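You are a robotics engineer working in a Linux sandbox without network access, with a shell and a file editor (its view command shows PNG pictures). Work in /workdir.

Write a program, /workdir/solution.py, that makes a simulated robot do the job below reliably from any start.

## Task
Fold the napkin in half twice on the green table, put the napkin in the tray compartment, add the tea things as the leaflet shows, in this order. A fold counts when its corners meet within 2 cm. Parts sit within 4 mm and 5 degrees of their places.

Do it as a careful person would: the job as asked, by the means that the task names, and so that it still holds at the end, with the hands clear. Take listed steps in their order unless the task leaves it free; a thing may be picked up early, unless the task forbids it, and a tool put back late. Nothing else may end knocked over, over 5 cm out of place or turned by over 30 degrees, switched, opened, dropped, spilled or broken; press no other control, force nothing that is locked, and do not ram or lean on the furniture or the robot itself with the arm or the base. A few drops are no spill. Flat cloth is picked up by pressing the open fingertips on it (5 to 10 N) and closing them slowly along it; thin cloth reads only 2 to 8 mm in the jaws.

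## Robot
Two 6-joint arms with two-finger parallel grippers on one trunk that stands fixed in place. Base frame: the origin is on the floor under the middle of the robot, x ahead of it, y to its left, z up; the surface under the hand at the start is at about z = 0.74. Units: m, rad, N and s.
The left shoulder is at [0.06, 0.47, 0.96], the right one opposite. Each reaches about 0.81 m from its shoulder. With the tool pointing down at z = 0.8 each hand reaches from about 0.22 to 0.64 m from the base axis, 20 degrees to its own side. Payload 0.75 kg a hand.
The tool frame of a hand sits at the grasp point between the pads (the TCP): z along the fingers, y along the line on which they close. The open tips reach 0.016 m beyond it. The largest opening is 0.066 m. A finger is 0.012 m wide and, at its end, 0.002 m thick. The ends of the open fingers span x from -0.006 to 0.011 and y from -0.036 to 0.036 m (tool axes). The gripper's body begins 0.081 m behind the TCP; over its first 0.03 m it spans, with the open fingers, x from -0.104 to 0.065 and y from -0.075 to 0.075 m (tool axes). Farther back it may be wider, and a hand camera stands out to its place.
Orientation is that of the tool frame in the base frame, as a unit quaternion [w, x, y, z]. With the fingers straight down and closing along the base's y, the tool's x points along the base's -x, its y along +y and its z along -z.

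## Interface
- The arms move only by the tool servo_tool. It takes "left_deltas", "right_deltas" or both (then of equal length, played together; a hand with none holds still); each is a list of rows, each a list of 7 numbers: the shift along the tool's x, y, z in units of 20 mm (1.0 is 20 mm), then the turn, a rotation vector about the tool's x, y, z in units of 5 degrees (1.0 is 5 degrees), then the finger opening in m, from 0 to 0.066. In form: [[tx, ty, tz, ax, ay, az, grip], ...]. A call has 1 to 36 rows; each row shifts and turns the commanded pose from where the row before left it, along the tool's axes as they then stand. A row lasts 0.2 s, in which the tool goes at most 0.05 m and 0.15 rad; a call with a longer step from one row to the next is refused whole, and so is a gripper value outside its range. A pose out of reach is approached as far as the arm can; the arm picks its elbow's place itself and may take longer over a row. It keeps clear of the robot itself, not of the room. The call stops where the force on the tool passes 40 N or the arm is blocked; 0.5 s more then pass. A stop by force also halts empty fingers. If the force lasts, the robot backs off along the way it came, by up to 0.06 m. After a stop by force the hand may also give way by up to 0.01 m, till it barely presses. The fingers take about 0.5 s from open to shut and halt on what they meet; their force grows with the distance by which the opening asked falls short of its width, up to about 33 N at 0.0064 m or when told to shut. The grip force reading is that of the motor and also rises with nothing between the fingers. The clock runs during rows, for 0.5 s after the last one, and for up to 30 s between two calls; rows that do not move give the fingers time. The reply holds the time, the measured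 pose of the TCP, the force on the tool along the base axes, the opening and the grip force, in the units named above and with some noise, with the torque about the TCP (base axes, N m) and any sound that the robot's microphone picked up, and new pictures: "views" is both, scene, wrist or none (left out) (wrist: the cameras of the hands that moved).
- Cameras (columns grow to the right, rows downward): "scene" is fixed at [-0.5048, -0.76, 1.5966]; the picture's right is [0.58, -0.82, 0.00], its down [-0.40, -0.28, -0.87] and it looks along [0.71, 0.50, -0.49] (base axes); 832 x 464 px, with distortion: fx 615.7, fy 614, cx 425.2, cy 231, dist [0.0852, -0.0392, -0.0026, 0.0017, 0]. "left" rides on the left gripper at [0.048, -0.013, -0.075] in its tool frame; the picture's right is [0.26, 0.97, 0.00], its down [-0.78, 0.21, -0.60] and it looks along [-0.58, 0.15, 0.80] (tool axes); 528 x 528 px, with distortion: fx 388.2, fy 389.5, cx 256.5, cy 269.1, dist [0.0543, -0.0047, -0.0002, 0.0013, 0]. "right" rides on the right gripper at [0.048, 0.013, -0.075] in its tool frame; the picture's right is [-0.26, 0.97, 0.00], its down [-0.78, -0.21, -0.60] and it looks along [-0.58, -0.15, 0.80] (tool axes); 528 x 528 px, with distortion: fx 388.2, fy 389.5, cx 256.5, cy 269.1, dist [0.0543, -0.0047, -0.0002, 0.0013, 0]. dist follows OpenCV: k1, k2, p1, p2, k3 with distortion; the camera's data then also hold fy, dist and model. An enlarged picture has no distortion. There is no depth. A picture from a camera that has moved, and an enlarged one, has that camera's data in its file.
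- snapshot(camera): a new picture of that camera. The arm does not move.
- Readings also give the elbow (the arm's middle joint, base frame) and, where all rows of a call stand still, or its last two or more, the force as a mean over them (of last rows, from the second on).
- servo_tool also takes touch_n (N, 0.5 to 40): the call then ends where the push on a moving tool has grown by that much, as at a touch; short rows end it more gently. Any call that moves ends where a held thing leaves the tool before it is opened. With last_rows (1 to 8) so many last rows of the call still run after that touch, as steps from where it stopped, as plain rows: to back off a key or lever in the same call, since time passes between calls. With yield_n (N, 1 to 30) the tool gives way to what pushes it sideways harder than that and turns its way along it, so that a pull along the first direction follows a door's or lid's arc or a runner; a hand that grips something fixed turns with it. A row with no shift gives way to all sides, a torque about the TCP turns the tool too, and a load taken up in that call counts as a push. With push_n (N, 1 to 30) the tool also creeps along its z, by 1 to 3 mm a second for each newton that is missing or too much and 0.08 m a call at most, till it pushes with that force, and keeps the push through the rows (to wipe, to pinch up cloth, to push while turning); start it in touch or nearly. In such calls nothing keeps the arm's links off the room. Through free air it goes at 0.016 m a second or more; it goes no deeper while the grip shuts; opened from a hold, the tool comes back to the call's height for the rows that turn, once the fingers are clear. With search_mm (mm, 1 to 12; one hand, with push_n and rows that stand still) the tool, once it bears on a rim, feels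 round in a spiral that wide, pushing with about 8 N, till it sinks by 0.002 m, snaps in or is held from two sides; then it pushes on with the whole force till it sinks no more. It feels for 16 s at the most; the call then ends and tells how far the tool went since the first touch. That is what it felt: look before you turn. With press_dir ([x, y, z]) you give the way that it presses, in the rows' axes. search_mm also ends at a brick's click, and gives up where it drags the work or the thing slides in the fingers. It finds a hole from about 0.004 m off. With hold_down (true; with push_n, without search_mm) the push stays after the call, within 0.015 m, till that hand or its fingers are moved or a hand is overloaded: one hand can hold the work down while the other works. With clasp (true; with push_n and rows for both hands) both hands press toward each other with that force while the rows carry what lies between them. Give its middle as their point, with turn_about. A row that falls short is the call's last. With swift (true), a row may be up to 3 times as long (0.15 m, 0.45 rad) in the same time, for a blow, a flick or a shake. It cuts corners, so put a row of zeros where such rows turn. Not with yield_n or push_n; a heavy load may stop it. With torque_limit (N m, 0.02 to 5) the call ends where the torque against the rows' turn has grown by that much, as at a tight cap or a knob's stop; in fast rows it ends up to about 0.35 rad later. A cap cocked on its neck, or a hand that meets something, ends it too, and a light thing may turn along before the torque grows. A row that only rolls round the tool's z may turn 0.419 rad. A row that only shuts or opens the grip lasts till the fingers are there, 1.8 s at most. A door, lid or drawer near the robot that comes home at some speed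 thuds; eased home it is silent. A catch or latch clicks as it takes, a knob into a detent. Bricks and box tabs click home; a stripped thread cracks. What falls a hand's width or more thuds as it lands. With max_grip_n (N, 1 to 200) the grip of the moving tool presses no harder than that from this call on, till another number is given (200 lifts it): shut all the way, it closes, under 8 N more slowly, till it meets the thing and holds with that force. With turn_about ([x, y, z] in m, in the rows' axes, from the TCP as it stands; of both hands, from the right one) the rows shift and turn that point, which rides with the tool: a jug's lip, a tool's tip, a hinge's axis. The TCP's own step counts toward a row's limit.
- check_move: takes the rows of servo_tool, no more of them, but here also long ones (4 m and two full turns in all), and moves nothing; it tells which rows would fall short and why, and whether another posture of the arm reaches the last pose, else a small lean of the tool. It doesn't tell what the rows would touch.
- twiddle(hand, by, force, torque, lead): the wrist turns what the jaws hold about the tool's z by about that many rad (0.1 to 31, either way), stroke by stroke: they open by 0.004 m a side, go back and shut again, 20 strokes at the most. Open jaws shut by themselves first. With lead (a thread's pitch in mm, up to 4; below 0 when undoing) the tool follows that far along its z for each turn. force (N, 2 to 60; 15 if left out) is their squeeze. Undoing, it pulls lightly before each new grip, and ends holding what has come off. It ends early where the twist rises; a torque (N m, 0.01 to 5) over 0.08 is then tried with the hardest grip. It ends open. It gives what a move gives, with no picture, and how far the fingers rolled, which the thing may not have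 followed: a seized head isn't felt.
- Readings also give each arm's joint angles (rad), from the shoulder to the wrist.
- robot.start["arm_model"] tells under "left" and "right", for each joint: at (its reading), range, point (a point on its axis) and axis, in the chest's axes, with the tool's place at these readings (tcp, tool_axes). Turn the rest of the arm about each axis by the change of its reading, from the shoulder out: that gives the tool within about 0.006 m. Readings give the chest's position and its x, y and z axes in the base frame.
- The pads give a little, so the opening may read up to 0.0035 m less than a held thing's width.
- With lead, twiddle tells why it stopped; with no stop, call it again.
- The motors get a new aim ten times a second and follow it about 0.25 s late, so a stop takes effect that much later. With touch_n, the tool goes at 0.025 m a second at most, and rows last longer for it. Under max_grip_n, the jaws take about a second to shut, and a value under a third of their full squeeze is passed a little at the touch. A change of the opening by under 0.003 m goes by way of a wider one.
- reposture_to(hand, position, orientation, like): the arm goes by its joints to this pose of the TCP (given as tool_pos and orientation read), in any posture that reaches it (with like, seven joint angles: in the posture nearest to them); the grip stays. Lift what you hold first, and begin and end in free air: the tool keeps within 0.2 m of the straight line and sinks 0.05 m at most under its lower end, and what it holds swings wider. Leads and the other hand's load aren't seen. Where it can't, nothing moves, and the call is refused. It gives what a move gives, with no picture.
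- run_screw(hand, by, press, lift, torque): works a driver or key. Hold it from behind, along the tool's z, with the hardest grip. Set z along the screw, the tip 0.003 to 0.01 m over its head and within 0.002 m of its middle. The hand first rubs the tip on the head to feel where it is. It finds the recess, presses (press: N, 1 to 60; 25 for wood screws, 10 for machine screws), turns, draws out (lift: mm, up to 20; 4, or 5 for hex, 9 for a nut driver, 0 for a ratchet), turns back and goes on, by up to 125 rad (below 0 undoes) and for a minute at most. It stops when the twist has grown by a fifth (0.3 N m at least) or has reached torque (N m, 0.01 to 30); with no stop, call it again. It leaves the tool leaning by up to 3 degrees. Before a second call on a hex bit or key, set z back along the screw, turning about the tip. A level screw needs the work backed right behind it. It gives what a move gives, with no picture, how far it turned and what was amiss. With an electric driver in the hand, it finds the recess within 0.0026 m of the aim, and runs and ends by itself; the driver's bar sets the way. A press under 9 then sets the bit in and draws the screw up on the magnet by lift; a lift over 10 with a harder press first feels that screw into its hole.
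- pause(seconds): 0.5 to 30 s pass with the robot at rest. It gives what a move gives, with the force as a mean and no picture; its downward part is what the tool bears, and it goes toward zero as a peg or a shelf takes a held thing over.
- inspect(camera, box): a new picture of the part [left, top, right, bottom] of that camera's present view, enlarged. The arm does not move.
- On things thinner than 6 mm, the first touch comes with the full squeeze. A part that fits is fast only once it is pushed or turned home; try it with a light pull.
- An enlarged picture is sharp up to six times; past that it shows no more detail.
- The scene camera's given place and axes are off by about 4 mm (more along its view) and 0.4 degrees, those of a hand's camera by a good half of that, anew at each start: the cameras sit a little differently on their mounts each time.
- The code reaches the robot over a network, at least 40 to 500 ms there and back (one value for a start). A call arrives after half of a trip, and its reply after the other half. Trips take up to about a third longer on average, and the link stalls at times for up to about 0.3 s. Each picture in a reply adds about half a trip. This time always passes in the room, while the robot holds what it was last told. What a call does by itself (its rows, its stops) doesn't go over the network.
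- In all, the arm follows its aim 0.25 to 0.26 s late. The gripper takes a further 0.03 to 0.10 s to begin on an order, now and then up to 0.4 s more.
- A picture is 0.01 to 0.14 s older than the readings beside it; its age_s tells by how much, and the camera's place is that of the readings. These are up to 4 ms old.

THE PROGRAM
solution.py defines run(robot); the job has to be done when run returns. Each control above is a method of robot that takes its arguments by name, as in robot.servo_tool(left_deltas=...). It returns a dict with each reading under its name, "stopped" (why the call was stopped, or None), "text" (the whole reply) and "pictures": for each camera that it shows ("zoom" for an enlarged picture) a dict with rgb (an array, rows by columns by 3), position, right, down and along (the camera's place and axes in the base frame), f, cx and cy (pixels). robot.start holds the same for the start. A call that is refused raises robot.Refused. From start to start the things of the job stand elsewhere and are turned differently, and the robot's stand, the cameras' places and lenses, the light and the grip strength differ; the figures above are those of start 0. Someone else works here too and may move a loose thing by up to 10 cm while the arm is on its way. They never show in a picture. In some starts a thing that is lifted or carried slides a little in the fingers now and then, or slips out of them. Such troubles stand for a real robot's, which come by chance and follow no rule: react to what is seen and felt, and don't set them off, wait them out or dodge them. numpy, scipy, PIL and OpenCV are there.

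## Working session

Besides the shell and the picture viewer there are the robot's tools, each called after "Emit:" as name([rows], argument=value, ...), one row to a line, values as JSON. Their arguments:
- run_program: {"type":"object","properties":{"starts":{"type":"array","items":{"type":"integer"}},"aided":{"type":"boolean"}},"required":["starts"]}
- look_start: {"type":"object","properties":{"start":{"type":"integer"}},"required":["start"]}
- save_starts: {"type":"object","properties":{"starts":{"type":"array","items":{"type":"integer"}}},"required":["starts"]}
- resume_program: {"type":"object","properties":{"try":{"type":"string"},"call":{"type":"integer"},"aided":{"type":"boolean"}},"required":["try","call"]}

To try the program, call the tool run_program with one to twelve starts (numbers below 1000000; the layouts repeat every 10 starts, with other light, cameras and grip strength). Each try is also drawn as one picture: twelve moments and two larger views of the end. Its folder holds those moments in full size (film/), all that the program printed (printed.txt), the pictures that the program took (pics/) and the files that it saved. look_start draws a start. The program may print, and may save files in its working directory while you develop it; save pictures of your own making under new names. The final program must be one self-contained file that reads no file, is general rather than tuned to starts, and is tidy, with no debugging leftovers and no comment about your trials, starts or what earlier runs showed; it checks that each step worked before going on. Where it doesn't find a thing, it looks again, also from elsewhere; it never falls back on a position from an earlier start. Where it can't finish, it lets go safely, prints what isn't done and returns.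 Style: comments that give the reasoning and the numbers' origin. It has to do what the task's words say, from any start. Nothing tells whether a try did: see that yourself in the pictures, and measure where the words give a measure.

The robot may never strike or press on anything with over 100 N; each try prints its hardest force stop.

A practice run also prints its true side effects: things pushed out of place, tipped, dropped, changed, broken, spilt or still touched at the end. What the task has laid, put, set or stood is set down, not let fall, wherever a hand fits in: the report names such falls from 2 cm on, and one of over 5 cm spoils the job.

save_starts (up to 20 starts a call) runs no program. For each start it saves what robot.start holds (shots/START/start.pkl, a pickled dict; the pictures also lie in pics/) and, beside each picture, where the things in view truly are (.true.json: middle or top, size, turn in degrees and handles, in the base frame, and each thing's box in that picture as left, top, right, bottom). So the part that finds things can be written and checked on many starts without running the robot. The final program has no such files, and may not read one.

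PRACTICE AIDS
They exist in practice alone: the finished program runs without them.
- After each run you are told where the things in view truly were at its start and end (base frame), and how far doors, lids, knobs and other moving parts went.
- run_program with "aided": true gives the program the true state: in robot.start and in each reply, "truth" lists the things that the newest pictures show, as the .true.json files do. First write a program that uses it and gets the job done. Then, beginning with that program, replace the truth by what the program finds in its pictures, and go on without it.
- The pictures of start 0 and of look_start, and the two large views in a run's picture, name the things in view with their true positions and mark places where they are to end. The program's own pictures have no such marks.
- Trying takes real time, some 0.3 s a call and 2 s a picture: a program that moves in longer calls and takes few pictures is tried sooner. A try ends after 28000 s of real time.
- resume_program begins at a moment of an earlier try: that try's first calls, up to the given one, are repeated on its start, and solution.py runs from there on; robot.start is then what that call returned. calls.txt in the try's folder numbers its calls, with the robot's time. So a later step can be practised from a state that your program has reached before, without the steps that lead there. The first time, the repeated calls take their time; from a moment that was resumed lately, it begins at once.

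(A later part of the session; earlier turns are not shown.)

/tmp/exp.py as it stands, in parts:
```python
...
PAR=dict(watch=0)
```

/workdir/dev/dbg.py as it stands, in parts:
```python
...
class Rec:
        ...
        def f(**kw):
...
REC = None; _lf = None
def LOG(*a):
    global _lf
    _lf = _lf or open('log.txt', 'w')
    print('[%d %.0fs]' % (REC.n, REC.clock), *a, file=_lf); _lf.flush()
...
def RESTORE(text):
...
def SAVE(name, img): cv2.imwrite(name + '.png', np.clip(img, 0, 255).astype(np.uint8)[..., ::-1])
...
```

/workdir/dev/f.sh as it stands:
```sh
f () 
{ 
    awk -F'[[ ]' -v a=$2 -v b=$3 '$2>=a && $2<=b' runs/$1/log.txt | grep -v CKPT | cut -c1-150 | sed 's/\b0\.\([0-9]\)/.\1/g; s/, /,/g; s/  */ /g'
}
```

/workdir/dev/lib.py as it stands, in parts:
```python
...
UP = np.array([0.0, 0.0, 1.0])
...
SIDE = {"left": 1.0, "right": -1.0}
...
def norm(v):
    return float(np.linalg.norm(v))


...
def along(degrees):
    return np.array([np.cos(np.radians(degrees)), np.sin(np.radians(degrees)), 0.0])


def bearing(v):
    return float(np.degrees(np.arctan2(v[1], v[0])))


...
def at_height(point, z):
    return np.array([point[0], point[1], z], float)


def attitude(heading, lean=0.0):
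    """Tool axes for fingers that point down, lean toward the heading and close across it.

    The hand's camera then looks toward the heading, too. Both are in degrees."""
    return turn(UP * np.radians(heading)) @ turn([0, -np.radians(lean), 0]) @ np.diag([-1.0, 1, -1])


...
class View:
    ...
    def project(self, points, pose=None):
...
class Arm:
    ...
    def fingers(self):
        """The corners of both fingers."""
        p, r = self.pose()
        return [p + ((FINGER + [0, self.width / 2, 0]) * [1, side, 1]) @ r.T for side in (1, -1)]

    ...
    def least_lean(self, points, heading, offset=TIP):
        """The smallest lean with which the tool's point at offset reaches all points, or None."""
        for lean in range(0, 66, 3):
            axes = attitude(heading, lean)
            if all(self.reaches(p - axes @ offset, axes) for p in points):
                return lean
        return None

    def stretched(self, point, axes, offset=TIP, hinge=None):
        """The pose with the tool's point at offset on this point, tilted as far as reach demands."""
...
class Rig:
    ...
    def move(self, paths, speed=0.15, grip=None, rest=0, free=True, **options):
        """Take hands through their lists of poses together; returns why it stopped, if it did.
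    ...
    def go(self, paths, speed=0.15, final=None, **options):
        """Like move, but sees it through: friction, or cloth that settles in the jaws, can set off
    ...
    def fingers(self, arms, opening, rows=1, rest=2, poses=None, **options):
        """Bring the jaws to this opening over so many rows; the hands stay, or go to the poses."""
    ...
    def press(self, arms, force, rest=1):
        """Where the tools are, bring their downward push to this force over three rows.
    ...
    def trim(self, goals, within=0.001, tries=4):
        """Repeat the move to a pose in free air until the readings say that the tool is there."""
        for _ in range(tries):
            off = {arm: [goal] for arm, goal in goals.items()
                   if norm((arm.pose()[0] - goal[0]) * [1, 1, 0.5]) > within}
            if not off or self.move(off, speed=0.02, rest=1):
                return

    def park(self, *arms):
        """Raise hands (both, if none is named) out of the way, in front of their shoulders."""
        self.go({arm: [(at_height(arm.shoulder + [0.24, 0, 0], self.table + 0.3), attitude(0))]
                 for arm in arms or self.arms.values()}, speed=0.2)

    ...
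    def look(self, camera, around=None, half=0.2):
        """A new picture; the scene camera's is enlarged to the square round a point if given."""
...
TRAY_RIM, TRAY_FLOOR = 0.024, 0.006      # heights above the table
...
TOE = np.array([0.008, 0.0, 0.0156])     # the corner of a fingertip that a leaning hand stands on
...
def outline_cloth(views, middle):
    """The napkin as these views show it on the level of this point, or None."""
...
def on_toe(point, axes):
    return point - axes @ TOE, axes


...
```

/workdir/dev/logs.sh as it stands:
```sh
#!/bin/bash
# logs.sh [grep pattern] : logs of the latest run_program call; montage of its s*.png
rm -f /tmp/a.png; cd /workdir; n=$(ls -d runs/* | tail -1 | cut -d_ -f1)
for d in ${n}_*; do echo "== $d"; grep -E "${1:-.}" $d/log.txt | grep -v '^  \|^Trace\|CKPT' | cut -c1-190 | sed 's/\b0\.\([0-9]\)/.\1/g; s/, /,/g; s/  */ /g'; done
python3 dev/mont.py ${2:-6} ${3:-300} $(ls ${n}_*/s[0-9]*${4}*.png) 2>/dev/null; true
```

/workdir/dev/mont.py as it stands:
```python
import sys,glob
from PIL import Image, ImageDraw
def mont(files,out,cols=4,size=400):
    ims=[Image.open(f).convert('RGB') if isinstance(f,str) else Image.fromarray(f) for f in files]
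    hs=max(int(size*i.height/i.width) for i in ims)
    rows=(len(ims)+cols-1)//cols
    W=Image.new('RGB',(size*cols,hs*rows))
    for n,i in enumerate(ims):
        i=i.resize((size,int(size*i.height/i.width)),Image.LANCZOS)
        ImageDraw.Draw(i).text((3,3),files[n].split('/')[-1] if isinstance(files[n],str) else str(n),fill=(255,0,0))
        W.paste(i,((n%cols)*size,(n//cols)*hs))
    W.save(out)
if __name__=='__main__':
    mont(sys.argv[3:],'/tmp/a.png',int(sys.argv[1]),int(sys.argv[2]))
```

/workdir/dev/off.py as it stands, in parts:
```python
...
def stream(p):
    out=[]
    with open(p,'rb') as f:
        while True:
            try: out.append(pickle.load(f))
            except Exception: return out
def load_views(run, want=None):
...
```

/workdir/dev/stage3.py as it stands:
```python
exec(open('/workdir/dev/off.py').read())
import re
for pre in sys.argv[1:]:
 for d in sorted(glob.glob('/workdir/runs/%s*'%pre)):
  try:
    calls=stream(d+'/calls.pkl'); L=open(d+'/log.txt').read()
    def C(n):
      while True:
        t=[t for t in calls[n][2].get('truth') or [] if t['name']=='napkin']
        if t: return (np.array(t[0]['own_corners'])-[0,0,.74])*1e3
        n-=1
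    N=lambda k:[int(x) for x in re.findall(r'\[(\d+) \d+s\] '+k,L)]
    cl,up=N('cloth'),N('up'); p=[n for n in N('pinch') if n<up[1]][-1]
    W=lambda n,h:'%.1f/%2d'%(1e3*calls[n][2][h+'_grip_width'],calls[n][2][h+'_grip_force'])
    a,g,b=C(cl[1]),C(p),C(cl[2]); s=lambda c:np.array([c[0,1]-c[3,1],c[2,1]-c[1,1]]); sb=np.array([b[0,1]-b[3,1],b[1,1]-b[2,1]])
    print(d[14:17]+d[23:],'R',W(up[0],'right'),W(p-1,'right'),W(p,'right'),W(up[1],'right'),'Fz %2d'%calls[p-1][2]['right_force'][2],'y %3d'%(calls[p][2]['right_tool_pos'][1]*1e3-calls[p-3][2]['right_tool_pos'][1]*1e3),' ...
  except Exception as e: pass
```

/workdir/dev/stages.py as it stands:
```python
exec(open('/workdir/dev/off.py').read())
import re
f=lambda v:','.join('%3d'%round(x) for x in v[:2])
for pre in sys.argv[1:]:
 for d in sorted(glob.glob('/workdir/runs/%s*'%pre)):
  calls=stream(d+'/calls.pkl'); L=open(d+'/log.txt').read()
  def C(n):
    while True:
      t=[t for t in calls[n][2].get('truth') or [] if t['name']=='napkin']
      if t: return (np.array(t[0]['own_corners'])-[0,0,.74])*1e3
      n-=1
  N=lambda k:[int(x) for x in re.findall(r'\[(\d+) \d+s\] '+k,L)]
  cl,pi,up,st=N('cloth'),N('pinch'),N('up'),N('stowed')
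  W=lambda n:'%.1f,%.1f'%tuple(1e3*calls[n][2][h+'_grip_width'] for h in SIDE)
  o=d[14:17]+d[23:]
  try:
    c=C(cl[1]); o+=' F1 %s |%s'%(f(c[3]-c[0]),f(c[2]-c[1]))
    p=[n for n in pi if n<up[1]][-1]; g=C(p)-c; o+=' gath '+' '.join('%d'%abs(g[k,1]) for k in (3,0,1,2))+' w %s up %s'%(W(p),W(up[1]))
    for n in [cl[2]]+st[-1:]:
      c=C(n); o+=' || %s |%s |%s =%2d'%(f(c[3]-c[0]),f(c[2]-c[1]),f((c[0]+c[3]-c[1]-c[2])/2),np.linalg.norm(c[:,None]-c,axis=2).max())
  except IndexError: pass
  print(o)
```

Emit:
run_program(starts=[40,41,42,43,44,45,46,47,48,49], aided=true)

```text
start 40: the program ran to its end; ended at 599 s after 282 calls; force stops 0; side effects: none; picture: runs/054_start40/film.png
truly, at the start (base frame, m): napkin middle [0.474, 0.04, 0.74], its own corners [[0.306, 0.191, 0.74], [0.323, -0.128, 0.74], [0.642, -0.112, 0.74], [0.625, 0.208, 0.74]], 100% lying open; green table top [0.614, 0.0, 0.74], turned -90.0 degrees; tray compartment top [0.418, -0.315, 0.746], turned -90.0 degrees; pink tea beaker middle [0.648, 0.395, 0.785], turned -105.0 degrees; steel tea strainer middle [0.472, 0.388, 0.773], turned -102.0 degrees; panda lid middle [0.336, 0.433, 0.759], turned -76.0 degrees; green tea caddy middle [0.578, 0.281, 0.771], turned -62.0 degrees; yellow sugar pot middle [0.427, 0.282, 0.766], turned -114.0 degrees; yellow sugar lid middle [0.343, 0.269, 0.755], turned -60.0 degrees; bamboo tea tray middle [0.466, -0.315, 0.752], turned -90.0 degrees
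truly, at the end (base frame, m): napkin middle [0.405, -0.314, 0.749], its own corners [[0.465, -0.227, 0.75], [0.468, -0.232, 0.747], [0.468, -0.232, 0.746], [0.467, -0.238, 0.748]], 20% lying open; green table top [0.614, 0.0, 0.74], turned -90.0 degrees; tray compartment top [0.417, -0.316, 0.746], turned -90.0 degrees; pink tea beaker middle [0.583, -0.233, 0.791], turned 169.0 degrees; steel tea strainer middle [0.584, -0.233, 0.819], turned -178.0 degrees; panda lid middle [0.585, -0.233, 0.864], turned -89.0 degrees; green tea caddy middle [0.582, -0.319, 0.777], turned -109.0 degrees; yellow sugar pot middle [0.583, -0.4, 0.772], turned -160.0 degrees; yellow sugar lid middle [0.583, -0.4, 0.806], turned -135.0 degrees; bamboo tea tray middle [0.465, -0.316, 0.752], turned -90.0 degrees
The napkin is folded and in the tray, and so are the tea things.

start 41: the program ran to its end; ended at 655 s after 314 calls; force stops 1, the hardest at 40 N; side effects: none; picture: runs/054_start41/film.png
truly, at the start (base frame, m): napkin middle [0.474, 0.04, 0.74], its own corners [[0.306, 0.191, 0.74], [0.323, -0.128, 0.74], [0.642, -0.112, 0.74], [0.625, 0.208, 0.74]], 100% lying open; green table top [0.614, 0.0, 0.74], turned -90.0 degrees; tray compartment top [0.418, -0.315, 0.746], turned -90.0 degrees; pink tea beaker middle [0.69, 0.318, 0.785], turned -56.0 degrees; steel tea strainer middle [0.537, 0.449, 0.773], turned -92.0 degrees; panda lid middle [0.315, 0.407, 0.759], turned -72.0 degrees; green tea caddy middle [0.692, 0.175, 0.771], turned -94.0 degrees; yellow sugar pot middle [0.556, 0.322, 0.766], turned -77.0 degrees; yellow sugar lid middle [0.475, 0.317, 0.755], turned -106.0 degrees; bamboo tea tray middle [0.466, -0.315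, 0.752], turned -90.0 degrees
truly, at the end (base frame, m): napkin middle [0.41, -0.323, 0.75], its own corners [[0.481, -0.248, 0.747], [0.458, -0.231, 0.747], [0.47, -0.236, 0.746], [0.481, -0.253, 0.748]], 21% lying open; green table top [0.614, 0.0, 0.74], turned -90.0 degrees; tray compartment top [0.419, -0.315, 0.746], turned -90.0 degrees; pink tea beaker middle [0.585, -0.231, 0.791], turned -128.0 degrees; steel tea strainer middle [0.585, -0.233, 0.819], turned 174.0 degrees; panda lid middle [0.586, -0.233, 0.864], turned -91.0 degrees; green tea caddy middle [0.585, -0.317, 0.777], turned -124.0 degrees; yellow sugar pot middle [0.584, -0.397, 0.772], turned -131.0 degrees; yellow sugar lid middle [0.584, -0.397, 0.806], turned 166.0 degrees; bamboo tea tray middle [0.467, -0.315, 0.752], turned -90.0 degrees
The napkin is folded and in the tray, and so are the tea things.

start 42: the program ran to its end; ended at 484 s after 261 calls; force stops 0; side effects: none; picture: runs/054_start42/film.png
truly, at the start (base frame, m): napkin middle [0.474, 0.04, 0.74], its own corners [[0.306, 0.191, 0.74], [0.323, -0.128, 0.74], [0.642, -0.111, 0.74], [0.625, 0.208, 0.74]], 100% lying open; green table top [0.614, 0.0, 0.74], turned -90.0 degrees; tray compartment top [0.418, -0.315, 0.746], turned -90.0 degrees; pink tea beaker middle [0.648, 0.398, 0.785], turned -102.0 degrees; steel tea strainer middle [0.431, 0.388, 0.773], turned -56.0 degrees; panda lid middle [0.322, 0.419, 0.759], turned -69.0 degrees; green tea caddy middle [0.679, 0.177, 0.771], turned -85.0 degrees; yellow sugar pot middle [0.558, 0.32, 0.766], turned -127.0 degrees; yellow sugar lid middle [0.328, 0.297, 0.755], turned -123.0 degrees; pink sticker tin middle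 [0.384, 1.035, 0.748], turned -6.0 degrees
truly, at the end (base frame, m): napkin middle [0.403, -0.314, 0.753], its own corners [[0.468, -0.235, 0.753], [0.464, -0.234, 0.749], [0.473, -0.239, 0.752], [0.467, -0.241, 0.754]], 17% lying open; green table top [0.614, 0.0, 0.74], turned -90.0 degrees; tray compartment top [0.417, -0.316, 0.746], turned -90.0 degrees; pink tea beaker middle [0.583, -0.232, 0.791], turned -177.0 degrees; steel tea strainer middle [0.583, -0.234, 0.819], turned -132.0 degrees; panda lid middle [0.583, -0.235, 0.864], turned -90.0 degrees; green tea caddy middle [0.584, -0.317, 0.777], turned -130.0 degrees; yellow sugar pot middle [0.583, -0.398, 0.772], turned 174.0 degrees; yellow sugar lid middle [0.583, -0.397, 0.806], turned 162.0 degrees; bamboo tea tray middle [0.465, -0.316, 0.752], turned -90.0 degrees
The napkin is folded and in the tray, and so are the tea things.

start 43: the program ran to its end; ended at 483 s after 266 calls; force stops 0; side effects: none; picture: runs/054_start43/film.png
truly, at the start (base frame, m): napkin middle [0.474, 0.04, 0.74], its own corners [[0.306, 0.191, 0.74], [0.323, -0.128, 0.74], [0.642, -0.112, 0.74], [0.625, 0.208, 0.74]], 100% lying open; green table top [0.614, 0.0, 0.74], turned -90.0 degrees; tray compartment top [0.418, -0.315, 0.746], turned -90.0 degrees; pink tea beaker middle [0.556, 0.407, 0.785], turned -96.0 degrees; steel tea strainer middle [0.455, 0.405, 0.773], turned -81.0 degrees; panda lid middle [0.361, 0.439, 0.759], turned -78.0 degrees; green tea caddy middle [0.702, 0.286, 0.771], turned -100.0 degrees; yellow sugar pot middle [0.455, 0.327, 0.766], turned -74.0 degrees; yellow sugar lid middle [0.329, 0.306, 0.755], turned -61.0 degrees
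truly, at the end (base frame, m): napkin middle [0.403, -0.314, 0.749], its own corners [[0.464, -0.226, 0.747], [0.466, -0.23, 0.747], [0.466, -0.231, 0.746], [0.465, -0.234, 0.748]], 21% lying open; green table top [0.614, 0.0, 0.74], turned -90.0 degrees; tray compartment top [0.416, -0.316, 0.746], turned -90.0 degrees; pink tea beaker middle [0.582, -0.234, 0.791], turned 175.0 degrees; steel tea strainer middle [0.583, -0.234, 0.819], turned -156.0 degrees; panda lid middle [0.584, -0.233, 0.864], turned -91.0 degrees; green tea caddy middle [0.582, -0.318, 0.777], turned -145.0 degrees; yellow sugar pot middle [0.582, -0.398, 0.772], turned -135.0 degrees; yellow sugar lid middle [0.582, -0.398, 0.806], turned -135.0 degrees; bamboo tea tray middle [0.464, -0.316, 0.752], turned -90.0 degrees
The napkin is folded and in the tray, and so are the tea things.

start 44: the program ran to its end; ended at 537 s after 260 calls; force stops 0; side effects: none; picture: runs/054_start44/film.png
truly, at the start (base frame, m): napkin middle [0.474, 0.04, 0.74], its own corners [[0.306, 0.191, 0.74], [0.323, -0.128, 0.74], [0.642, -0.112, 0.74], [0.625, 0.208, 0.74]], 100% lying open; green table top [0.614, 0.0, 0.74], turned -90.0 degrees; tray compartment top [0.418, -0.315, 0.746], turned -90.0 degrees; pink tea beaker middle [0.71, 0.292, 0.785], turned -128.0 degrees; steel tea strainer middle [0.466, 0.376, 0.773], turned -95.0 degrees; panda lid middle [0.334, 0.383, 0.759], turned -76.0 degrees; green tea caddy middle [0.618, 0.296, 0.771], turned -114.0 degrees; yellow sugar pot middle [0.498, 0.294, 0.766], turned -117.0 degrees; yellow sugar lid middle [0.408, 0.267, 0.755], turned -85.0 degrees; bamboo tea tray middle [0.466, -0.315, 0.752], turned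 -90.0 degrees; pink sticker tin middle [0.384, 1.035, 0.748], turned -6.0 degrees; yellow crayon pack middle [0.524, 1.03, 0.748], turned 5.0 degrees
truly, at the end (base frame, m): napkin middle [0.398, -0.311, 0.749], its own corners [[0.465, -0.228, 0.747], [0.448, -0.217, 0.746], [0.465, -0.231, 0.746], [0.47, -0.242, 0.747]], 22% lying open; green table top [0.614, 0.0, 0.74], turned -90.0 degrees; tray compartment top [0.418, -0.315, 0.746], turned -90.0 degrees; pink tea beaker middle [0.583, -0.233, 0.791], turned 154.0 degrees; steel tea strainer middle [0.584, -0.232, 0.819], turned -174.0 degrees; panda lid middle [0.585, -0.232, 0.864], turned -90.0 degrees; green tea caddy middle [0.584, -0.317, 0.777], turned -175.0 degrees; yellow sugar pot middle [0.582, -0.397, 0.772], turned -163.0 degrees; yellow sugar lid middle [0.581, -0.397, 0.806], turned -163.0 degrees; bamboo tea tray middle [0.466, -0.315, 0.752], turned -90.0 degrees
The napkin is folded and in the tray, and so are the tea things.

start 45: the program ran to its end; ended at 585 s after 267 calls; force stops 0; side effects: none; picture: runs/054_start45/film.png
truly, at the start (base frame, m): napkin middle [0.474, 0.04, 0.74], its own corners [[0.306, 0.191, 0.74], [0.323, -0.128, 0.74], [0.642, -0.111, 0.74], [0.625, 0.208, 0.74]], 100% lying open; green table top [0.614, 0.0, 0.74], turned -90.0 degrees; tray compartment top [0.418, -0.315, 0.746], turned -90.0 degrees; pink tea beaker middle [0.688, 0.424, 0.785], turned -65.0 degrees; steel tea strainer middle [0.447, 0.383, 0.773], turned -95.0 degrees; panda lid middle [0.341, 0.453, 0.759], turned -100.0 degrees; green tea caddy middle [0.634, 0.325, 0.771], turned -69.0 degrees; yellow sugar pot middle [0.551, 0.292, 0.766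], turned -106.0 degrees; yellow sugar lid middle [0.313, 0.313, 0.755], turned -55.0 degrees; bamboo tea tray middle [0.466, -0.315, 0.752], turned -90.0 degrees
truly, at the end (base frame, m): napkin middle [0.402, -0.314, 0.751], its own corners [[0.469, -0.23, 0.748], [0.466, -0.226, 0.747], [0.466, -0.234, 0.747], [0.459, -0.238, 0.748]], 20% lying open; green table top [0.614, 0.0, 0.74], turned -90.0 degrees; tray compartment top [0.417, -0.317, 0.746], turned -90.0 degrees; pink tea beaker middle [0.582, -0.233, 0.791], turned -152.0 degrees; steel tea strainer middle [0.581, -0.233, 0.819], turned 174.0 degrees; panda lid middle [0.582, -0.233, 0.864], turned -89.0 degrees; green tea caddy middle [0.583, -0.317, 0.777], turned -113.0 degrees; yellow sugar pot middle [0.583, -0.398, 0.772], turned -167.0 degrees; yellow sugar lid middle [0.583, -0.398, 0.806], turned -129.0 degrees; bamboo tea tray middle [0.465, -0.316, 0.752], turned -90.0 degrees
The napkin is folded and in the tray, and so are the tea things.

start 46: the program ran to its end; ended at 590 s after 284 calls; force stops 1, the hardest at 40 N; side effects: none; picture: runs/054_start46/film.png
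truly, at the start (base frame, m): napkin middle [0.474, 0.04, 0.74], its own corners [[0.306, 0.191, 0.74], [0.323, -0.128, 0.74], [0.642, -0.112, 0.74], [0.625, 0.208, 0.74]], 100% lying open; green table top [0.614, 0.0, 0.74], turned -90.0 degrees; tray compartment top [0.418, -0.315, 0.746], turned -90.0 degrees; pink tea beaker middle [0.613, 0.382, 0.785], turned -85.0 degrees; steel tea strainer middle [0.499, 0.394, 0.773], turned -53.0 degrees; panda lid middle [0.314, 0.399, 0.759], turned -66.0 degrees; green tea caddy middle [0.637, 0.272, 0.771], turned -109.0 degrees; yellow sugar pot middle [0.549, 0.305, 0.766], turned -92.0 degrees; yellow sugar lid middle [0.319, 0.262, 0.755], turned -98.0 degrees; bamboo tea tray middle [0.466, -0.315, 0.752], turned -90.0 degrees
truly, at the end (base frame, m): napkin middle [0.402, -0.323, 0.75], its own corners [[0.465, -0.24, 0.747], [0.453, -0.231, 0.747], [0.471, -0.241, 0.746], [0.466, -0.248, 0.748]], 22% lying open; green table top [0.614, 0.0, 0.74], turned -90.0 degrees; tray compartment top [0.419, -0.314, 0.746], turned -90.0 degrees; pink tea beaker middle [0.583, -0.233, 0.791], turned -161.0 degrees; steel tea strainer middle [0.582, -0.233, 0.819], turned -124.0 degrees; panda lid middle [0.583, -0.232, 0.864], turned -88.0 degrees; green tea caddy middle [0.584, -0.316, 0.777], turned -169.0 degrees; yellow sugar pot middle [0.583, -0.398, 0.772], turned -153.0 degrees; yellow sugar lid middle [0.582, -0.398, 0.806], turned -158.0 degrees; bamboo tea tray middle [0.467, -0.315, 0.752], turned -90.0 degrees
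The napkin is folded and in the tray, and so are the tea things.

start 47: the program ran to its end; ended at 762 s after 371 calls; force stops 0; side effects: none; picture: runs/054_start47/film.png
truly, at the start (base frame, m): napkin middle [0.474, 0.04, 0.74], its own corners [[0.306, 0.191, 0.74], [0.323, -0.128, 0.74], [0.642, -0.112, 0.74], [0.625, 0.208, 0.74]], 100% lying open; green table top [0.614, 0.0, 0.74], turned -90.0 degrees; tray compartment top [0.418, -0.315, 0.746], turned -90.0 degrees; pink tea beaker middle [0.653, 0.32, 0.785], turned -66.0 degrees; steel tea strainer middle [0.476, 0.462, 0.773], turned -65.0 degrees; panda lid middle [0.352, 0.458, 0.759], turned -77.0 degrees; green tea caddy middle [0.695, 0.218, 0.771], turned -115.0 degrees; yellow sugar pot middle [0.521, 0.311, 0.766], turned -124.0 degrees; yellow sugar lid middle [0.407, 0.279, 0.755], turned -113.0 degrees; bamboo tea tray middle [0.466, -0.315, 0.752], turned -90.0 degrees
truly, at the end (base frame, m): napkin middle [0.397, -0.321, 0.749], its own corners [[0.465, -0.241, 0.747], [0.448, -0.23, 0.747], [0.466, -0.25, 0.746], [0.453, -0.241, 0.748]], 19% lying open; green table top [0.614, 0.0, 0.74], turned -90.0 degrees; tray compartment top [0.416, -0.316, 0.746], turned -90.0 degrees; pink tea beaker middle [0.583, -0.235, 0.791], turned -141.0 degrees; steel tea strainer middle [0.582, -0.235, 0.819], turned -153.0 degrees; panda lid middle [0.582, -0.236, 0.864], turned -90.0 degrees; green tea caddy middle [0.583, -0.32, 0.777], turned 169.0 degrees; yellow sugar pot middle [0.581, -0.399, 0.772], turned 175.0 degrees; yellow sugar lid middle [0.58, -0.398, 0.806], turned 173.0 degrees; bamboo tea tray middle [0.464, -0.316, 0.752], turned -90.0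 degrees
The napkin is folded and in the tray, and so are the tea things.

start 48: the program ran to its end; ended at 140 s after 70 calls; force stops 0; side effects: none; picture: runs/054_start48/film.png
truly, at the start (base frame, m): napkin middle [0.524, 0.04, 0.74], its own corners [[0.356, 0.191, 0.74], [0.373, -0.128, 0.74], [0.692, -0.112, 0.74], [0.675, 0.208, 0.74]], 100% lying open; green table top [0.664, 0.0, 0.74], turned -90.0 degrees; tray compartment top [0.468, -0.315, 0.746], turned -90.0 degrees; pink tea beaker middle [0.713, 0.334, 0.785], turned -111.0 degrees; steel tea strainer middle [0.618, 0.33, 0.773], turned -75.0 degrees; panda lid middle [0.391, 0.447, 0.759], turned -68.0 degrees; green tea caddy middle [0.643, 0.245, 0.771], turned -85.0 degrees; yellow sugar pot middle [0.53, 0.33, 0.766], turned -115.0 degrees; yellow sugar lid middle [0.438, 0.332, 0.755], turned -86.0 degrees; bamboo tea tray middle [0.516, -0.315, 0.752], turned -90.0 degrees
truly, at the end (base frame, m): napkin middle [0.394, -0.028, 0.743], its own corners [[0.464, 0.056, 0.741], [0.455, 0.052, 0.74], [0.46, 0.048, 0.74], [0.466, 0.049, 0.742]], 22% lying open; green table top [0.664, 0.0, 0.74], turned -90.0 degrees; tray compartment top [0.468, -0.315, 0.746], turned -90.0 degrees; pink tea beaker middle [0.713, 0.334, 0.785], turned -111.0 degrees; steel tea strainer middle [0.618, 0.33, 0.773], turned -75.0 degrees; panda lid middle [0.391, 0.447, 0.759], turned -68.0 degrees; green tea caddy middle [0.643, 0.245, 0.771], turned -85.0 degrees; yellow sugar pot middle [0.53, 0.33, 0.766], turned -115.0 degrees; yellow sugar lid middle [0.438, 0.332, 0.755], turned -86.0 degrees; bamboo tea tray middle [0.516, -0.315, 0.752], turned -90.0 degrees
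Stopped: the napkin lies neither flat nor neatly folded. Not done: fold the napkin twice, put the napkin in the tray, add the beaker, add the strainer, add the panda lid, add the caddy, add the sugar pot, add the sugar lid.

start 49: the program ran to its end; ended at 660 s after 360 calls; force stops 0; side effects: none; picture: runs/054_start49/film.png
truly, at the start (base frame, m): napkin middle [0.474, 0.04, 0.74], its own corners [[0.306, 0.191, 0.74], [0.323, -0.128, 0.74], [0.642, -0.112, 0.74], [0.625, 0.208, 0.74]], 100% lying open; green table top [0.614, 0.0, 0.74], turned -90.0 degrees; tray compartment top [0.418, -0.315, 0.746], turned -90.0 degrees; pink tea beaker middle [0.564, 0.424, 0.785], turned -96.0 degrees; steel tea strainer middle [0.458, 0.449, 0.773], turned -102.0 degrees; panda lid middle [0.45, 0.297, 0.759], turned -70.0 degrees; green tea caddy middle [0.674, 0.174, 0.771], turned -107.0 degrees; yellow sugar pot middle [0.569, 0.339, 0.766], turned -99.0 degrees; yellow sugar lid middle [0.317, 0.316, 0.755], turned -110.0 degrees; bamboo tea tray middle [0.466, -0.315, 0.752], turned -90.0 degrees
truly, at the end (base frame, m): napkin middle [0.409, -0.312, 0.749], its own corners [[0.473, -0.229, 0.747], [0.478, -0.231, 0.747], [0.479, -0.235, 0.746], [0.477, -0.24, 0.748]], 22% lying open; green table top [0.614, 0.0, 0.74], turned -90.0 degrees; tray compartment top [0.421, -0.315, 0.746], turned -90.0 degrees; pink tea beaker middle [0.587, -0.231, 0.791], turned 175.0 degrees; steel tea strainer middle [0.589, -0.231, 0.819], turned 174.0 degrees; panda lid middle [0.588, -0.231, 0.864], turned -90.0 degrees; green tea caddy middle [0.588, -0.318, 0.777], turned -149.0 degrees; yellow sugar pot middle [0.588, -0.398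, 0.772], turned -172.0 degrees; yellow sugar lid middle [0.589, -0.398, 0.806], turned 174.0 degrees; bamboo tea tray middle [0.469, -0.315, 0.752], turned -90.0 degrees
The napkin is folded and in the tray, and so are the tea things.
```

```bash
cd /workdir; python3 dev/stages.py 054; python3 dev/stage3.py 054 | cut -c1-7,15-21,28-35,48-; dev/logs.sh 'TROU|STOP|SOUND|second|Error' 2>/dev/null | cut -c1-100
```

```text
05440 F1  -4, -2 | -3, -2 gath 47 39 33 33 w 2.3,2.0 up 2.3,2.3 ||   0, -9 |  0, -1 | -3,  1 = 9 ||   2,-11 |  0,  0 | -2, -2 =11
05441 F1  -6,  4 |  6,  4 gath 39 40 40 41 w 2.1,2.1 up 2.1,2.1 ||  -4, -1 | 17,-11 |  6, -7 =20 ||   0, -5 | 12, -4 | 17,-16 =31
05442 F1  -3,  0 |  0,  0 gath 40 36 35 36 w 2.4,2.1 up 2.4,2.1 ||  -1, -6 |  7, -6 | -1, -2 = 9 ||  -1, -6 |  9, -4 | -2, -1 =10
05443 F1   0, -3 | -4, -3 gath 37 37 37 35 w 2.0,2.0 up 2.0,2.0 ||  -3, -5 |  0, -2 | -6,  4 = 9 ||   1, -8 |  0,  0 | -2,  1 = 8
05444 F1  -6,  2 |  4,  2 gath 44 41 34 35 w 2.0,2.0 up 2.0,2.0 ||  -6,  0 | 15,-13 |  4, -4 =19 ||   5,-14 | 17,-14 | 11,-11 =33
05445 F1 -12,  1 |-10,  1 gath 36 35 41 46 w 2.3,2.0 up 2.0,2.0 || -14,  0 | -3, -9 | -6,  4 =14 ||  -9, -9 | -1, -9 | -2, -4 =14
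05446 F1  -2,  1 |  3,  1 gath 40 36 37 38 w 2.0,2.2 up 2.0,2.2 ||  -3, -3 | 15,-14 |  0,  0 =20 ||   1, -8 | 18,-11 |  4, -8 =21
05447 F1 289, 34 |281, 32 gath 82 50 21 7 w 2.1,2.7 up 2.1,2.6 || -13,  3 | -2,  4 |-30,318 =324 || -12,  0 | 18,-20 |  2, -1 =26
05448 F1  -3, -1 |  0, -2 gath 38 36 37 38 w 2.2,2.0 up 2.2,2.0 ||   2, -7 |  5, -4 |  8,  2 =11
05449 F1  -1,  0 | -2, -1 gath 44 38 35 34 w 2.0,2.0 up 2.0,2.0 ||   1, -6 |  0, -3 | -4,  2 = 8 ||   5,-10 |  1, -4 | -4, -1 =11
05440 R 2.3/122 2.3/12 slip@pinch   8   0 later  -1   3 =9
05441 R 2.1/122 2.1/12 slip@pinch  -1   1 later   6   6 =20
05442 R 2.1/198 2.1/19 slip@pinch   4   1 later   2   5 =9
05443 R 2.0/100 2.0/10 slip@pinch   0  -2 later   2   7 =9
05444 R 2.0/145 2.0/14 slip@pinch   3   1 later  -1  10 =19
05445 R 2.0/166 2.0/15 slip@pinch   1   5 later   0   3 =14
05446 R 2.2/ 90 2.2/10 slip@pinch   4   1 later   0  12 =20
05447 R 2.7/100 2.6/11 slip@pinch  32 -28 later  -1  -8 =324
05448 R 2.0/187 2.0/17 slip@pinch   2   1 later   4   5 =11
05449 R 2.0/132 2.0/13 slip@pinch   6  -1 later   0   5 =8
== runs/054_start40
[92 196s] TROUBLE the beaker was not where it had been seen
== runs/054_start41
[80 161s] STOPPED stopped in row 3 (right hand): the force on the tool passed its limit at 40 N (the
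[109 229s] TROUBLE the beaker was not where it had been seen
== runs/054_start42
== runs/054_start43
== runs/054_start44
== runs/054_start45
[119 262s] TROUBLE the strainer was not where it had been seen
== runs/054_start46
[79 165s] STOPPED stopped in row 3 (right hand): the force on the tool passed its limit at 40 N (the
== runs/054_start47
[75 136s] STOPPED stopped in row 6 (right hand): the held thing left the tool; the commanded pose is
[178 365s] STOPPED stopped in row 12 (left hand): the held thing left the tool; the commanded pose i
[178 365s] TROUBLE the panda lid slipped from the hand
[272 560s] TROUBLE the caddy was not where it had been seen
== runs/054_start48
== runs/054_start49
[208 387s] STOPPED stopped in row 9 (right hand): the held thing left the tool; the commanded pose i
[208 387s] TROUBLE the panda lid slipped from the hand
[233 430s] second pass (array([ .585 ,-.228 , .8447]),array([-0.,-0., 1.]))
[280 523s] TROUBLE the sugar pot was not where it had been seen
```

```bash
cd /workdir; . dev/f.sh; f 054_start48 60 75; f 054_start47 20 82 | cut -c1-130; cat > /tmp/t15.py <<'E'
exec(open('/workdir/dev/off.py').read())
ims=[]
for s in (44,43):
    V=load_views('/workdir/runs/054_start%d'%s,lambda x:x['caller'][-1] in('draw_napkin','find_cloth','<listcomp>') and 60<x['n']<80)
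    row=[]
    for v in V[-3:]:
        c=v.project(np.array(v.truth['napkin']['centre'])).astype(int); h=130 if v.caller[-1]!='draw_napkin' else 264
        if h==264: c=np.array([264,264])
        k=264/h; row.append(cv2.warpAffine(v.rgb,np.float32([[k,0,k*(h-c[0])],[0,k,k*(h-c[1])]]),(528,528),flags=cv2.INTER_CUBIC))
    ims.append(np.hstack(row))
SAVE('/tmp/a',np.vstack(ims))
E
python3 /tmp/t15.py
```

```text
[60 120s] down [(.002,17.5),(.0022,10.2)]
[67 133s] TRUE [.4612 .0513 .7408] top .766 d01,02,03,12,13,23 [10. 9. 7. 6. 12. 6.] [[3,5],[-6,1],[-1,-3],[5,-2]]
[67 133s] cloth [ .3903 -.0097 .7409] -2.07 .1771 .1689 .8942 None
[70 140s] end TRUE [.4612 .0513 .7408] top .766 d01,02,03,12,13,23 [10. 9. 7. 6. 12. 6.] [[3,5],[-6,1],[-1,-3],[5,-2]]
[70 140s] real time 624.1266188621521 cpu 14.153462805
[25 44s] TRUE [.474 .0397 .74 ] top .74 d01,02,03,12,13,23 [319. 452. 319. 319. 452. 320.] [[-168,151],[-151,-168],[168,-152],[151
[25 44s] cloth [.4693 .0421 .7386] 3.3496 .3232 .3221 .996 0
[28 49s] match left .9907 [-.0008 -.0002 0. ]
[29 49s] match right .9885 [-.0006 .0004 0. ]
[38 65s] pinch [(.0,19.9),(.0,24.1)]
[43 71s] TRUE [.465 .039 .74 ] top .755 d01,02,03,12,13,23 [320. 430. 291. 283. 430. 321.] [[-163,142],[-122,-175],[159,-143],[126
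[43 71s] cloth [.4605 .0413 .7386] 6.1219 .2941 .325 .9921 0
[46 77s] match left .9889 [-.001 -.0004 0. ]
[47 77s] match right .9793 [-.001 .0008 0. ]
[55 91s] pinch [(.0017,33.0),(.0017,32.4)]
[56 95s] up [(.0017,33.1),(.0017,32.5)]
[57 102s] down [(.0017,32.9),(.0017,32.5)]
[62 110s] TRUE [.4383 .0093 .7405] top .761 d01,02,03,12,13,23 [320. 316. 13. 5. 324. 320.] [[-8,158],[16,-161],[14,-157],[-21,161
[62 110s] cloth [.37 .0057 .7386] 4.5395 .1416 .3244 .9594 1
[67 122s] match right .9823 [-.0004 -.0002 0. ]
[68 122s] match left .9372 [.0024 .0002 0. ]
[75 136s] STOPPED stopped in row 6 (right hand): the held thing left the tool; the commanded pose is now the measured one
[79 142s] pinch [(.0027,10.8),(.0021,13.8)]
[80 147s] up [(.0026,11.0),(.0021,14.3)]
[81 153s] down [(.0026,10.8),(.0021,14.4)]
```

View /tmp/a.png

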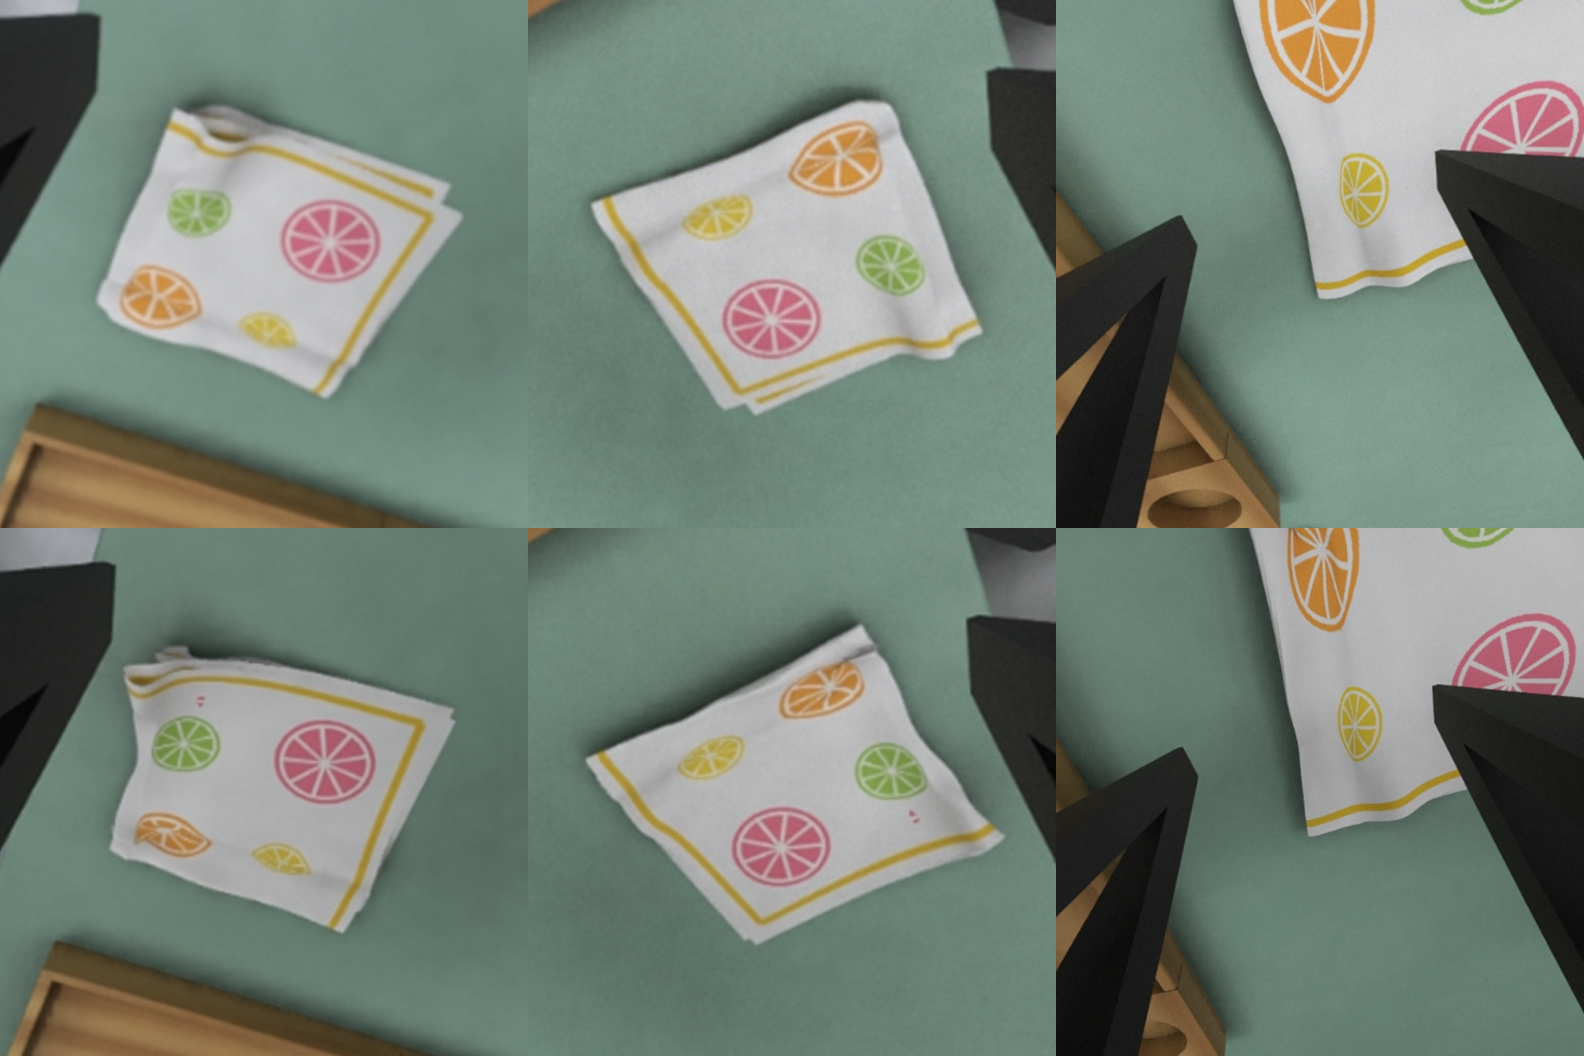

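```bash
cd /workdir; ls runs/054_start44/ckpt*; cat > dev/e30b.py <<'E'
def CC(): return (np.array(REC.truth['napkin']['own_corners'])-[0,0,.74])*1e3
def ST(tag,holds=()):
    c=CC(); LOG('ST',tag,' '.join('%.1f/%.0f'%(a.width*1e3,a.squeeze) for a in holds),' | '.join('%d,%d,%d'%tuple(x) for x in c[[3,0,1,2]].round()),'=%d'%np.linalg.norm(c[:,None]-c,axis=2).max())
def neat(rig,A,B,heading):
    arm=rig.right; ahead,left=along(heading),along(heading+90); d,i=PAR.get('d',.014),PAR.get('i',.004)
    a,b=A-d*ahead-i*left,B-i*ahead-d*left; m=(a+b)/2; h=bearing(a-b)-90
    axes=attitude(h,max(15,arm.least_lean([m+.03*UP+.01*along(h)],h))); w=norm(a-b)-.003
    rig.go({arm:[arm.stretched(m+.05*UP,axes,TOE)]},grip=w); rig.go({arm:[on_toe(m+.014*UP,axes)]},speed=.1,rest=1)
    rig.trim({arm:on_toe(m+.007*UP,axes)},.001,3); rig.move({arm:[on_toe(m,axes)]},speed=.03,free=False)
    rig.press([arm],PAR.get('F',5)); ST('down',[arm]); SAVE('s%03d_a'%REC.n,rig.look('right').rgb)
    rig.fingers([arm],w-PAR.get('k',.8)*norm(A-B),rows=2,rest=0); ST('closed',[arm]); SAVE('s%03d_b'%REC.n,rig.look('right').rgb)
    rig.press([arm],0); rig.go({arm:[arm.stretched(m+.05*UP,axes,TOE)]},speed=.06,rest=1); ST('up'); SAVE('s%03d_c'%REC.n,rig.look('right').rgb)
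def main(robot):
    rig,ex=RESTORE(STATE); rig.park(rig.left); ST('start')
    for _ in range(PAR.get('n',2)):
        c=np.array(REC.truth['napkin']['own_corners']); s=c[:,1]-c[:,0]; c[:,2]=rig.table+(TRAY_FLOOR if 'tray' in ex else 0)
        neat(rig,c[s.argmax()]+PAR['off'],c[s.argmin()]+PAR['off'],PAR['h'])
E
cat > /tmp/t16.py <<'E'
exec(open('/workdir/dev/off.py').read())
import re
for pre in sys.argv[1:]:
 for d in sorted(glob.glob('/workdir/runs/%s*'%pre)):
  L=open(d+'/log.txt').read(); N=lambda k:[int(x) for x in re.findall(r'\[(\d+) \d+s\] '+k,L)]; o=d[14:17]+d[23:]
  for ns,z in (([N('cloth')[-1]-1,N('cloth')[-1]],0),(N('stowed')[-1:],TRAY_FLOOR)):
    if not ns: continue
    V=load_views(d,lambda x:x['n'] in ns); t=V[-1].truth['napkin']; C=np.array(t['own_corners'])
    c=outline_cloth(V,at_height(t['centre'],V[0].table+z)); P=c.outline; P=P[np.linalg.norm(P-P[(P@along(c.heading+45)).argmax()],axis=1)<.06]
    A,B=(P[np.argsort(P@along(c.heading+a))[-3:]].mean(0) for a in (68,22)); s=C[:,1]-C[:,0]; a,b=C[s.argmax()],C[s.argmin()]; f=lambda v:'%3d,%3d'%tuple((v[:2]*1e3).round())
    o+=' || h%3d seen %2d true %2d A %s B %s'%(c.heading,norm(A-B)*1e3,norm(a-b)*1e3,f(A-a),f(B-b))
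  print(o)
E
python3 /tmp/t16.py 054 050 041; python3 - <<'E'
exec(open('/workdir/dev/off.py').read())
c=stream('/workdir/runs/054_start47/calls.pkl')
for n in range(33,40): r=c[n][2]; print(n,r['clock'],[(r[h+'_grip_width'],r[h+'_grip_force'],r[h+'_tool_pos'][2],r[h+'_force'][2]) for h in SIDE],[t['top_z'] for t in r['truth'] if t['name']=='napkin'])
E
```

```text
runs/054_start44/ckpt_n115.txt
runs/054_start44/ckpt_n142.txt
runs/054_start44/ckpt_n171.txt
runs/054_start44/ckpt_n198.txt
runs/054_start44/ckpt_n228.txt
runs/054_start44/ckpt_n25.txt
runs/054_start44/ckpt_n257.txt
runs/054_start44/ckpt_n45.txt
runs/054_start44/ckpt_n69.txt
runs/054_start44/ckpt_n72.txt
runs/054_start44/ckpt_n86.txt
05440 || h  4 seen  5 true  7 A   1,  3 B   3,  5 || h 10 seen  0 true 11 A  10, -8 B   9,  2
05441 || h  8 seen 20 true 20 A   0,  1 B   2,  2 || h  8 seen 16 true 31 A  12, -6 B   1,  4
05442 || h  4 seen  9 true  9 A   1,  0 B   1, -1 || h  9 seen  9 true 10 A   5,  2 B   3,  0
05443 || h  7 seen  9 true  9 A  -3,  0 B  -1,  1 || h  9 seen  1 true  8 A   3, -9 B   3, -2
05444 || h -1 seen 21 true 19 A  -3,  1 B  -1,  0 || h  6 seen  5 true 33 A  14,-14 B  -5,  7
05445 || h  4 seen  2 true 13 A  13,  5 B   4, 11 || h 14 seen  2 true  9 A   6,  2 B   9,  9
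05446 || h  3 seen 22 true 20 A  -3, -2 B  -1, -4 || h  7 seen 20 true 21 A  -1, -5 B   4,  3
05447 || h  2 seen 19 true 23 A  -5,  1 B  -3,  8 || h  7 seen  1 true 26 A  12, -9 B  -5, 10
05448 || h -2 seen  4 true 11 A   9,  0 B   0, -1
05449 || h  3 seen  8 true  8 A  -1,  1 B   0,  2 || h  5 seen  8 true 11 A   0,  3 B   2,  9
05030 || h  3 seen 19 true 16 A   0,  3 B   3,  2 || h  8 seen 11 true 13 A   7,  1 B   6,  4
05031 || h  0 seen 12 true 10 A  -1,  0 B   1, -1 || h  3 seen 12 true 14 A   3, -1 B   1, -1
05032 || h  6 seen  1 true  4 A   1,  0 B   2,  3 || h  6 seen  2 true  9 A   0,  0 B   0,  7
05033 || h  8 seen 13 true 17 A  -3, -2 B  -4,  2 || h  8 seen  1 true 16 A   2,  2 B  -5, 15
05034 || h  0 seen 11 true  9 A  -3,  1 B  -2, -1 || h  7 seen 10 true 11 A  -2,  0 B  -3,  0
05035 || h  0 seen  8 true 15 A   2,  2 B   1,  9 || h  8 seen  1 true 16 A  13, -4 B   6,  8
05036 || h  3 seen 23 true 22 A  -2, -1 B  -1, -2 || h  6 seen 22 true 24 A   0, -5 B  -1, -3
05038 || h -1 seen  8 true  7 A   0, -3 B   1, -4 || h 11 seen  2 true 10 A   0, -2 B  -1,  6
04110 || h  0 seen 39 true 37 A   1,  3 B   3,  1 || h  8 seen 27 true 49 A   5,  0 B  -5, 22
04120 || h  1 seen 19 true 19 A   2,  3 B   3,  3 || h  3 seen 17 true 28 A  11, -6 B   9,  8
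04121 || h  0 seen 24 true 26 A   0,  0 B   0,  2 || h  6 seen 26 true 31 A   0, -5 B   1,  5
04122 || h  1 seen 17 true 14 A   0,  0 B   2, -2 || h  3 seen 20 true 18 A   0,  0 B   2, -1
04123 || h  4 seen 20 true 20 A  -4,  0 B  -3,  2 || h  9 seen  4 true 25 A  17, -6 B  -1,  5
04126 || h  0 seen  0 true 14 A  11, -2 B  -2,  0 || h  1 seen 16 true 21 A   6, -1 B  -1, -2
04127 || h  2 seen 14 true 14 A  -5,  0 B  -5,  0 || h  8 seen  8 true  9 A  -5,  2 B  -1,  7
04129 || h  1 seen  6 true  8 A  -1,  0 B  -1,  2 || h  6 seen 10 true  9 A   1,  1 B   1, -1
33 56.3 [(0.045, 0.0, 0.7671, -5.9), (0.0452, 0.2, 0.7609, -2.8)] [0.74]
34 57.5 [(0.045, 0.1, 0.7644, 4.7), (0.0452, 0.0, 0.7618, 4.5)] [0.74]
35 59.2 [(0.0447, 0.0, 0.7608, 11.3), (0.0452, 0.0, 0.758, 10.4)] [0.74]
36 61.7 [(0.0059, 0.1, 0.7604, 9.9), (0.0064, 0.6, 0.7579, 10.6)] [0.758]
37 63.4 [(0.006, 0.0, 0.7608, 3.0), (0.0062, 0.1, 0.7603, 3.9)] [0.756]
38 64.8 [(0.0, 19.9, 0.7612, 3.9), (0.0, 24.1, 0.7601, 2.6)] [0.755]
39 67.1 [(0.0659, 0.0, 0.7612, 4.4), (0.066, 0.0, 0.7598, 2.2)] [0.755]
```

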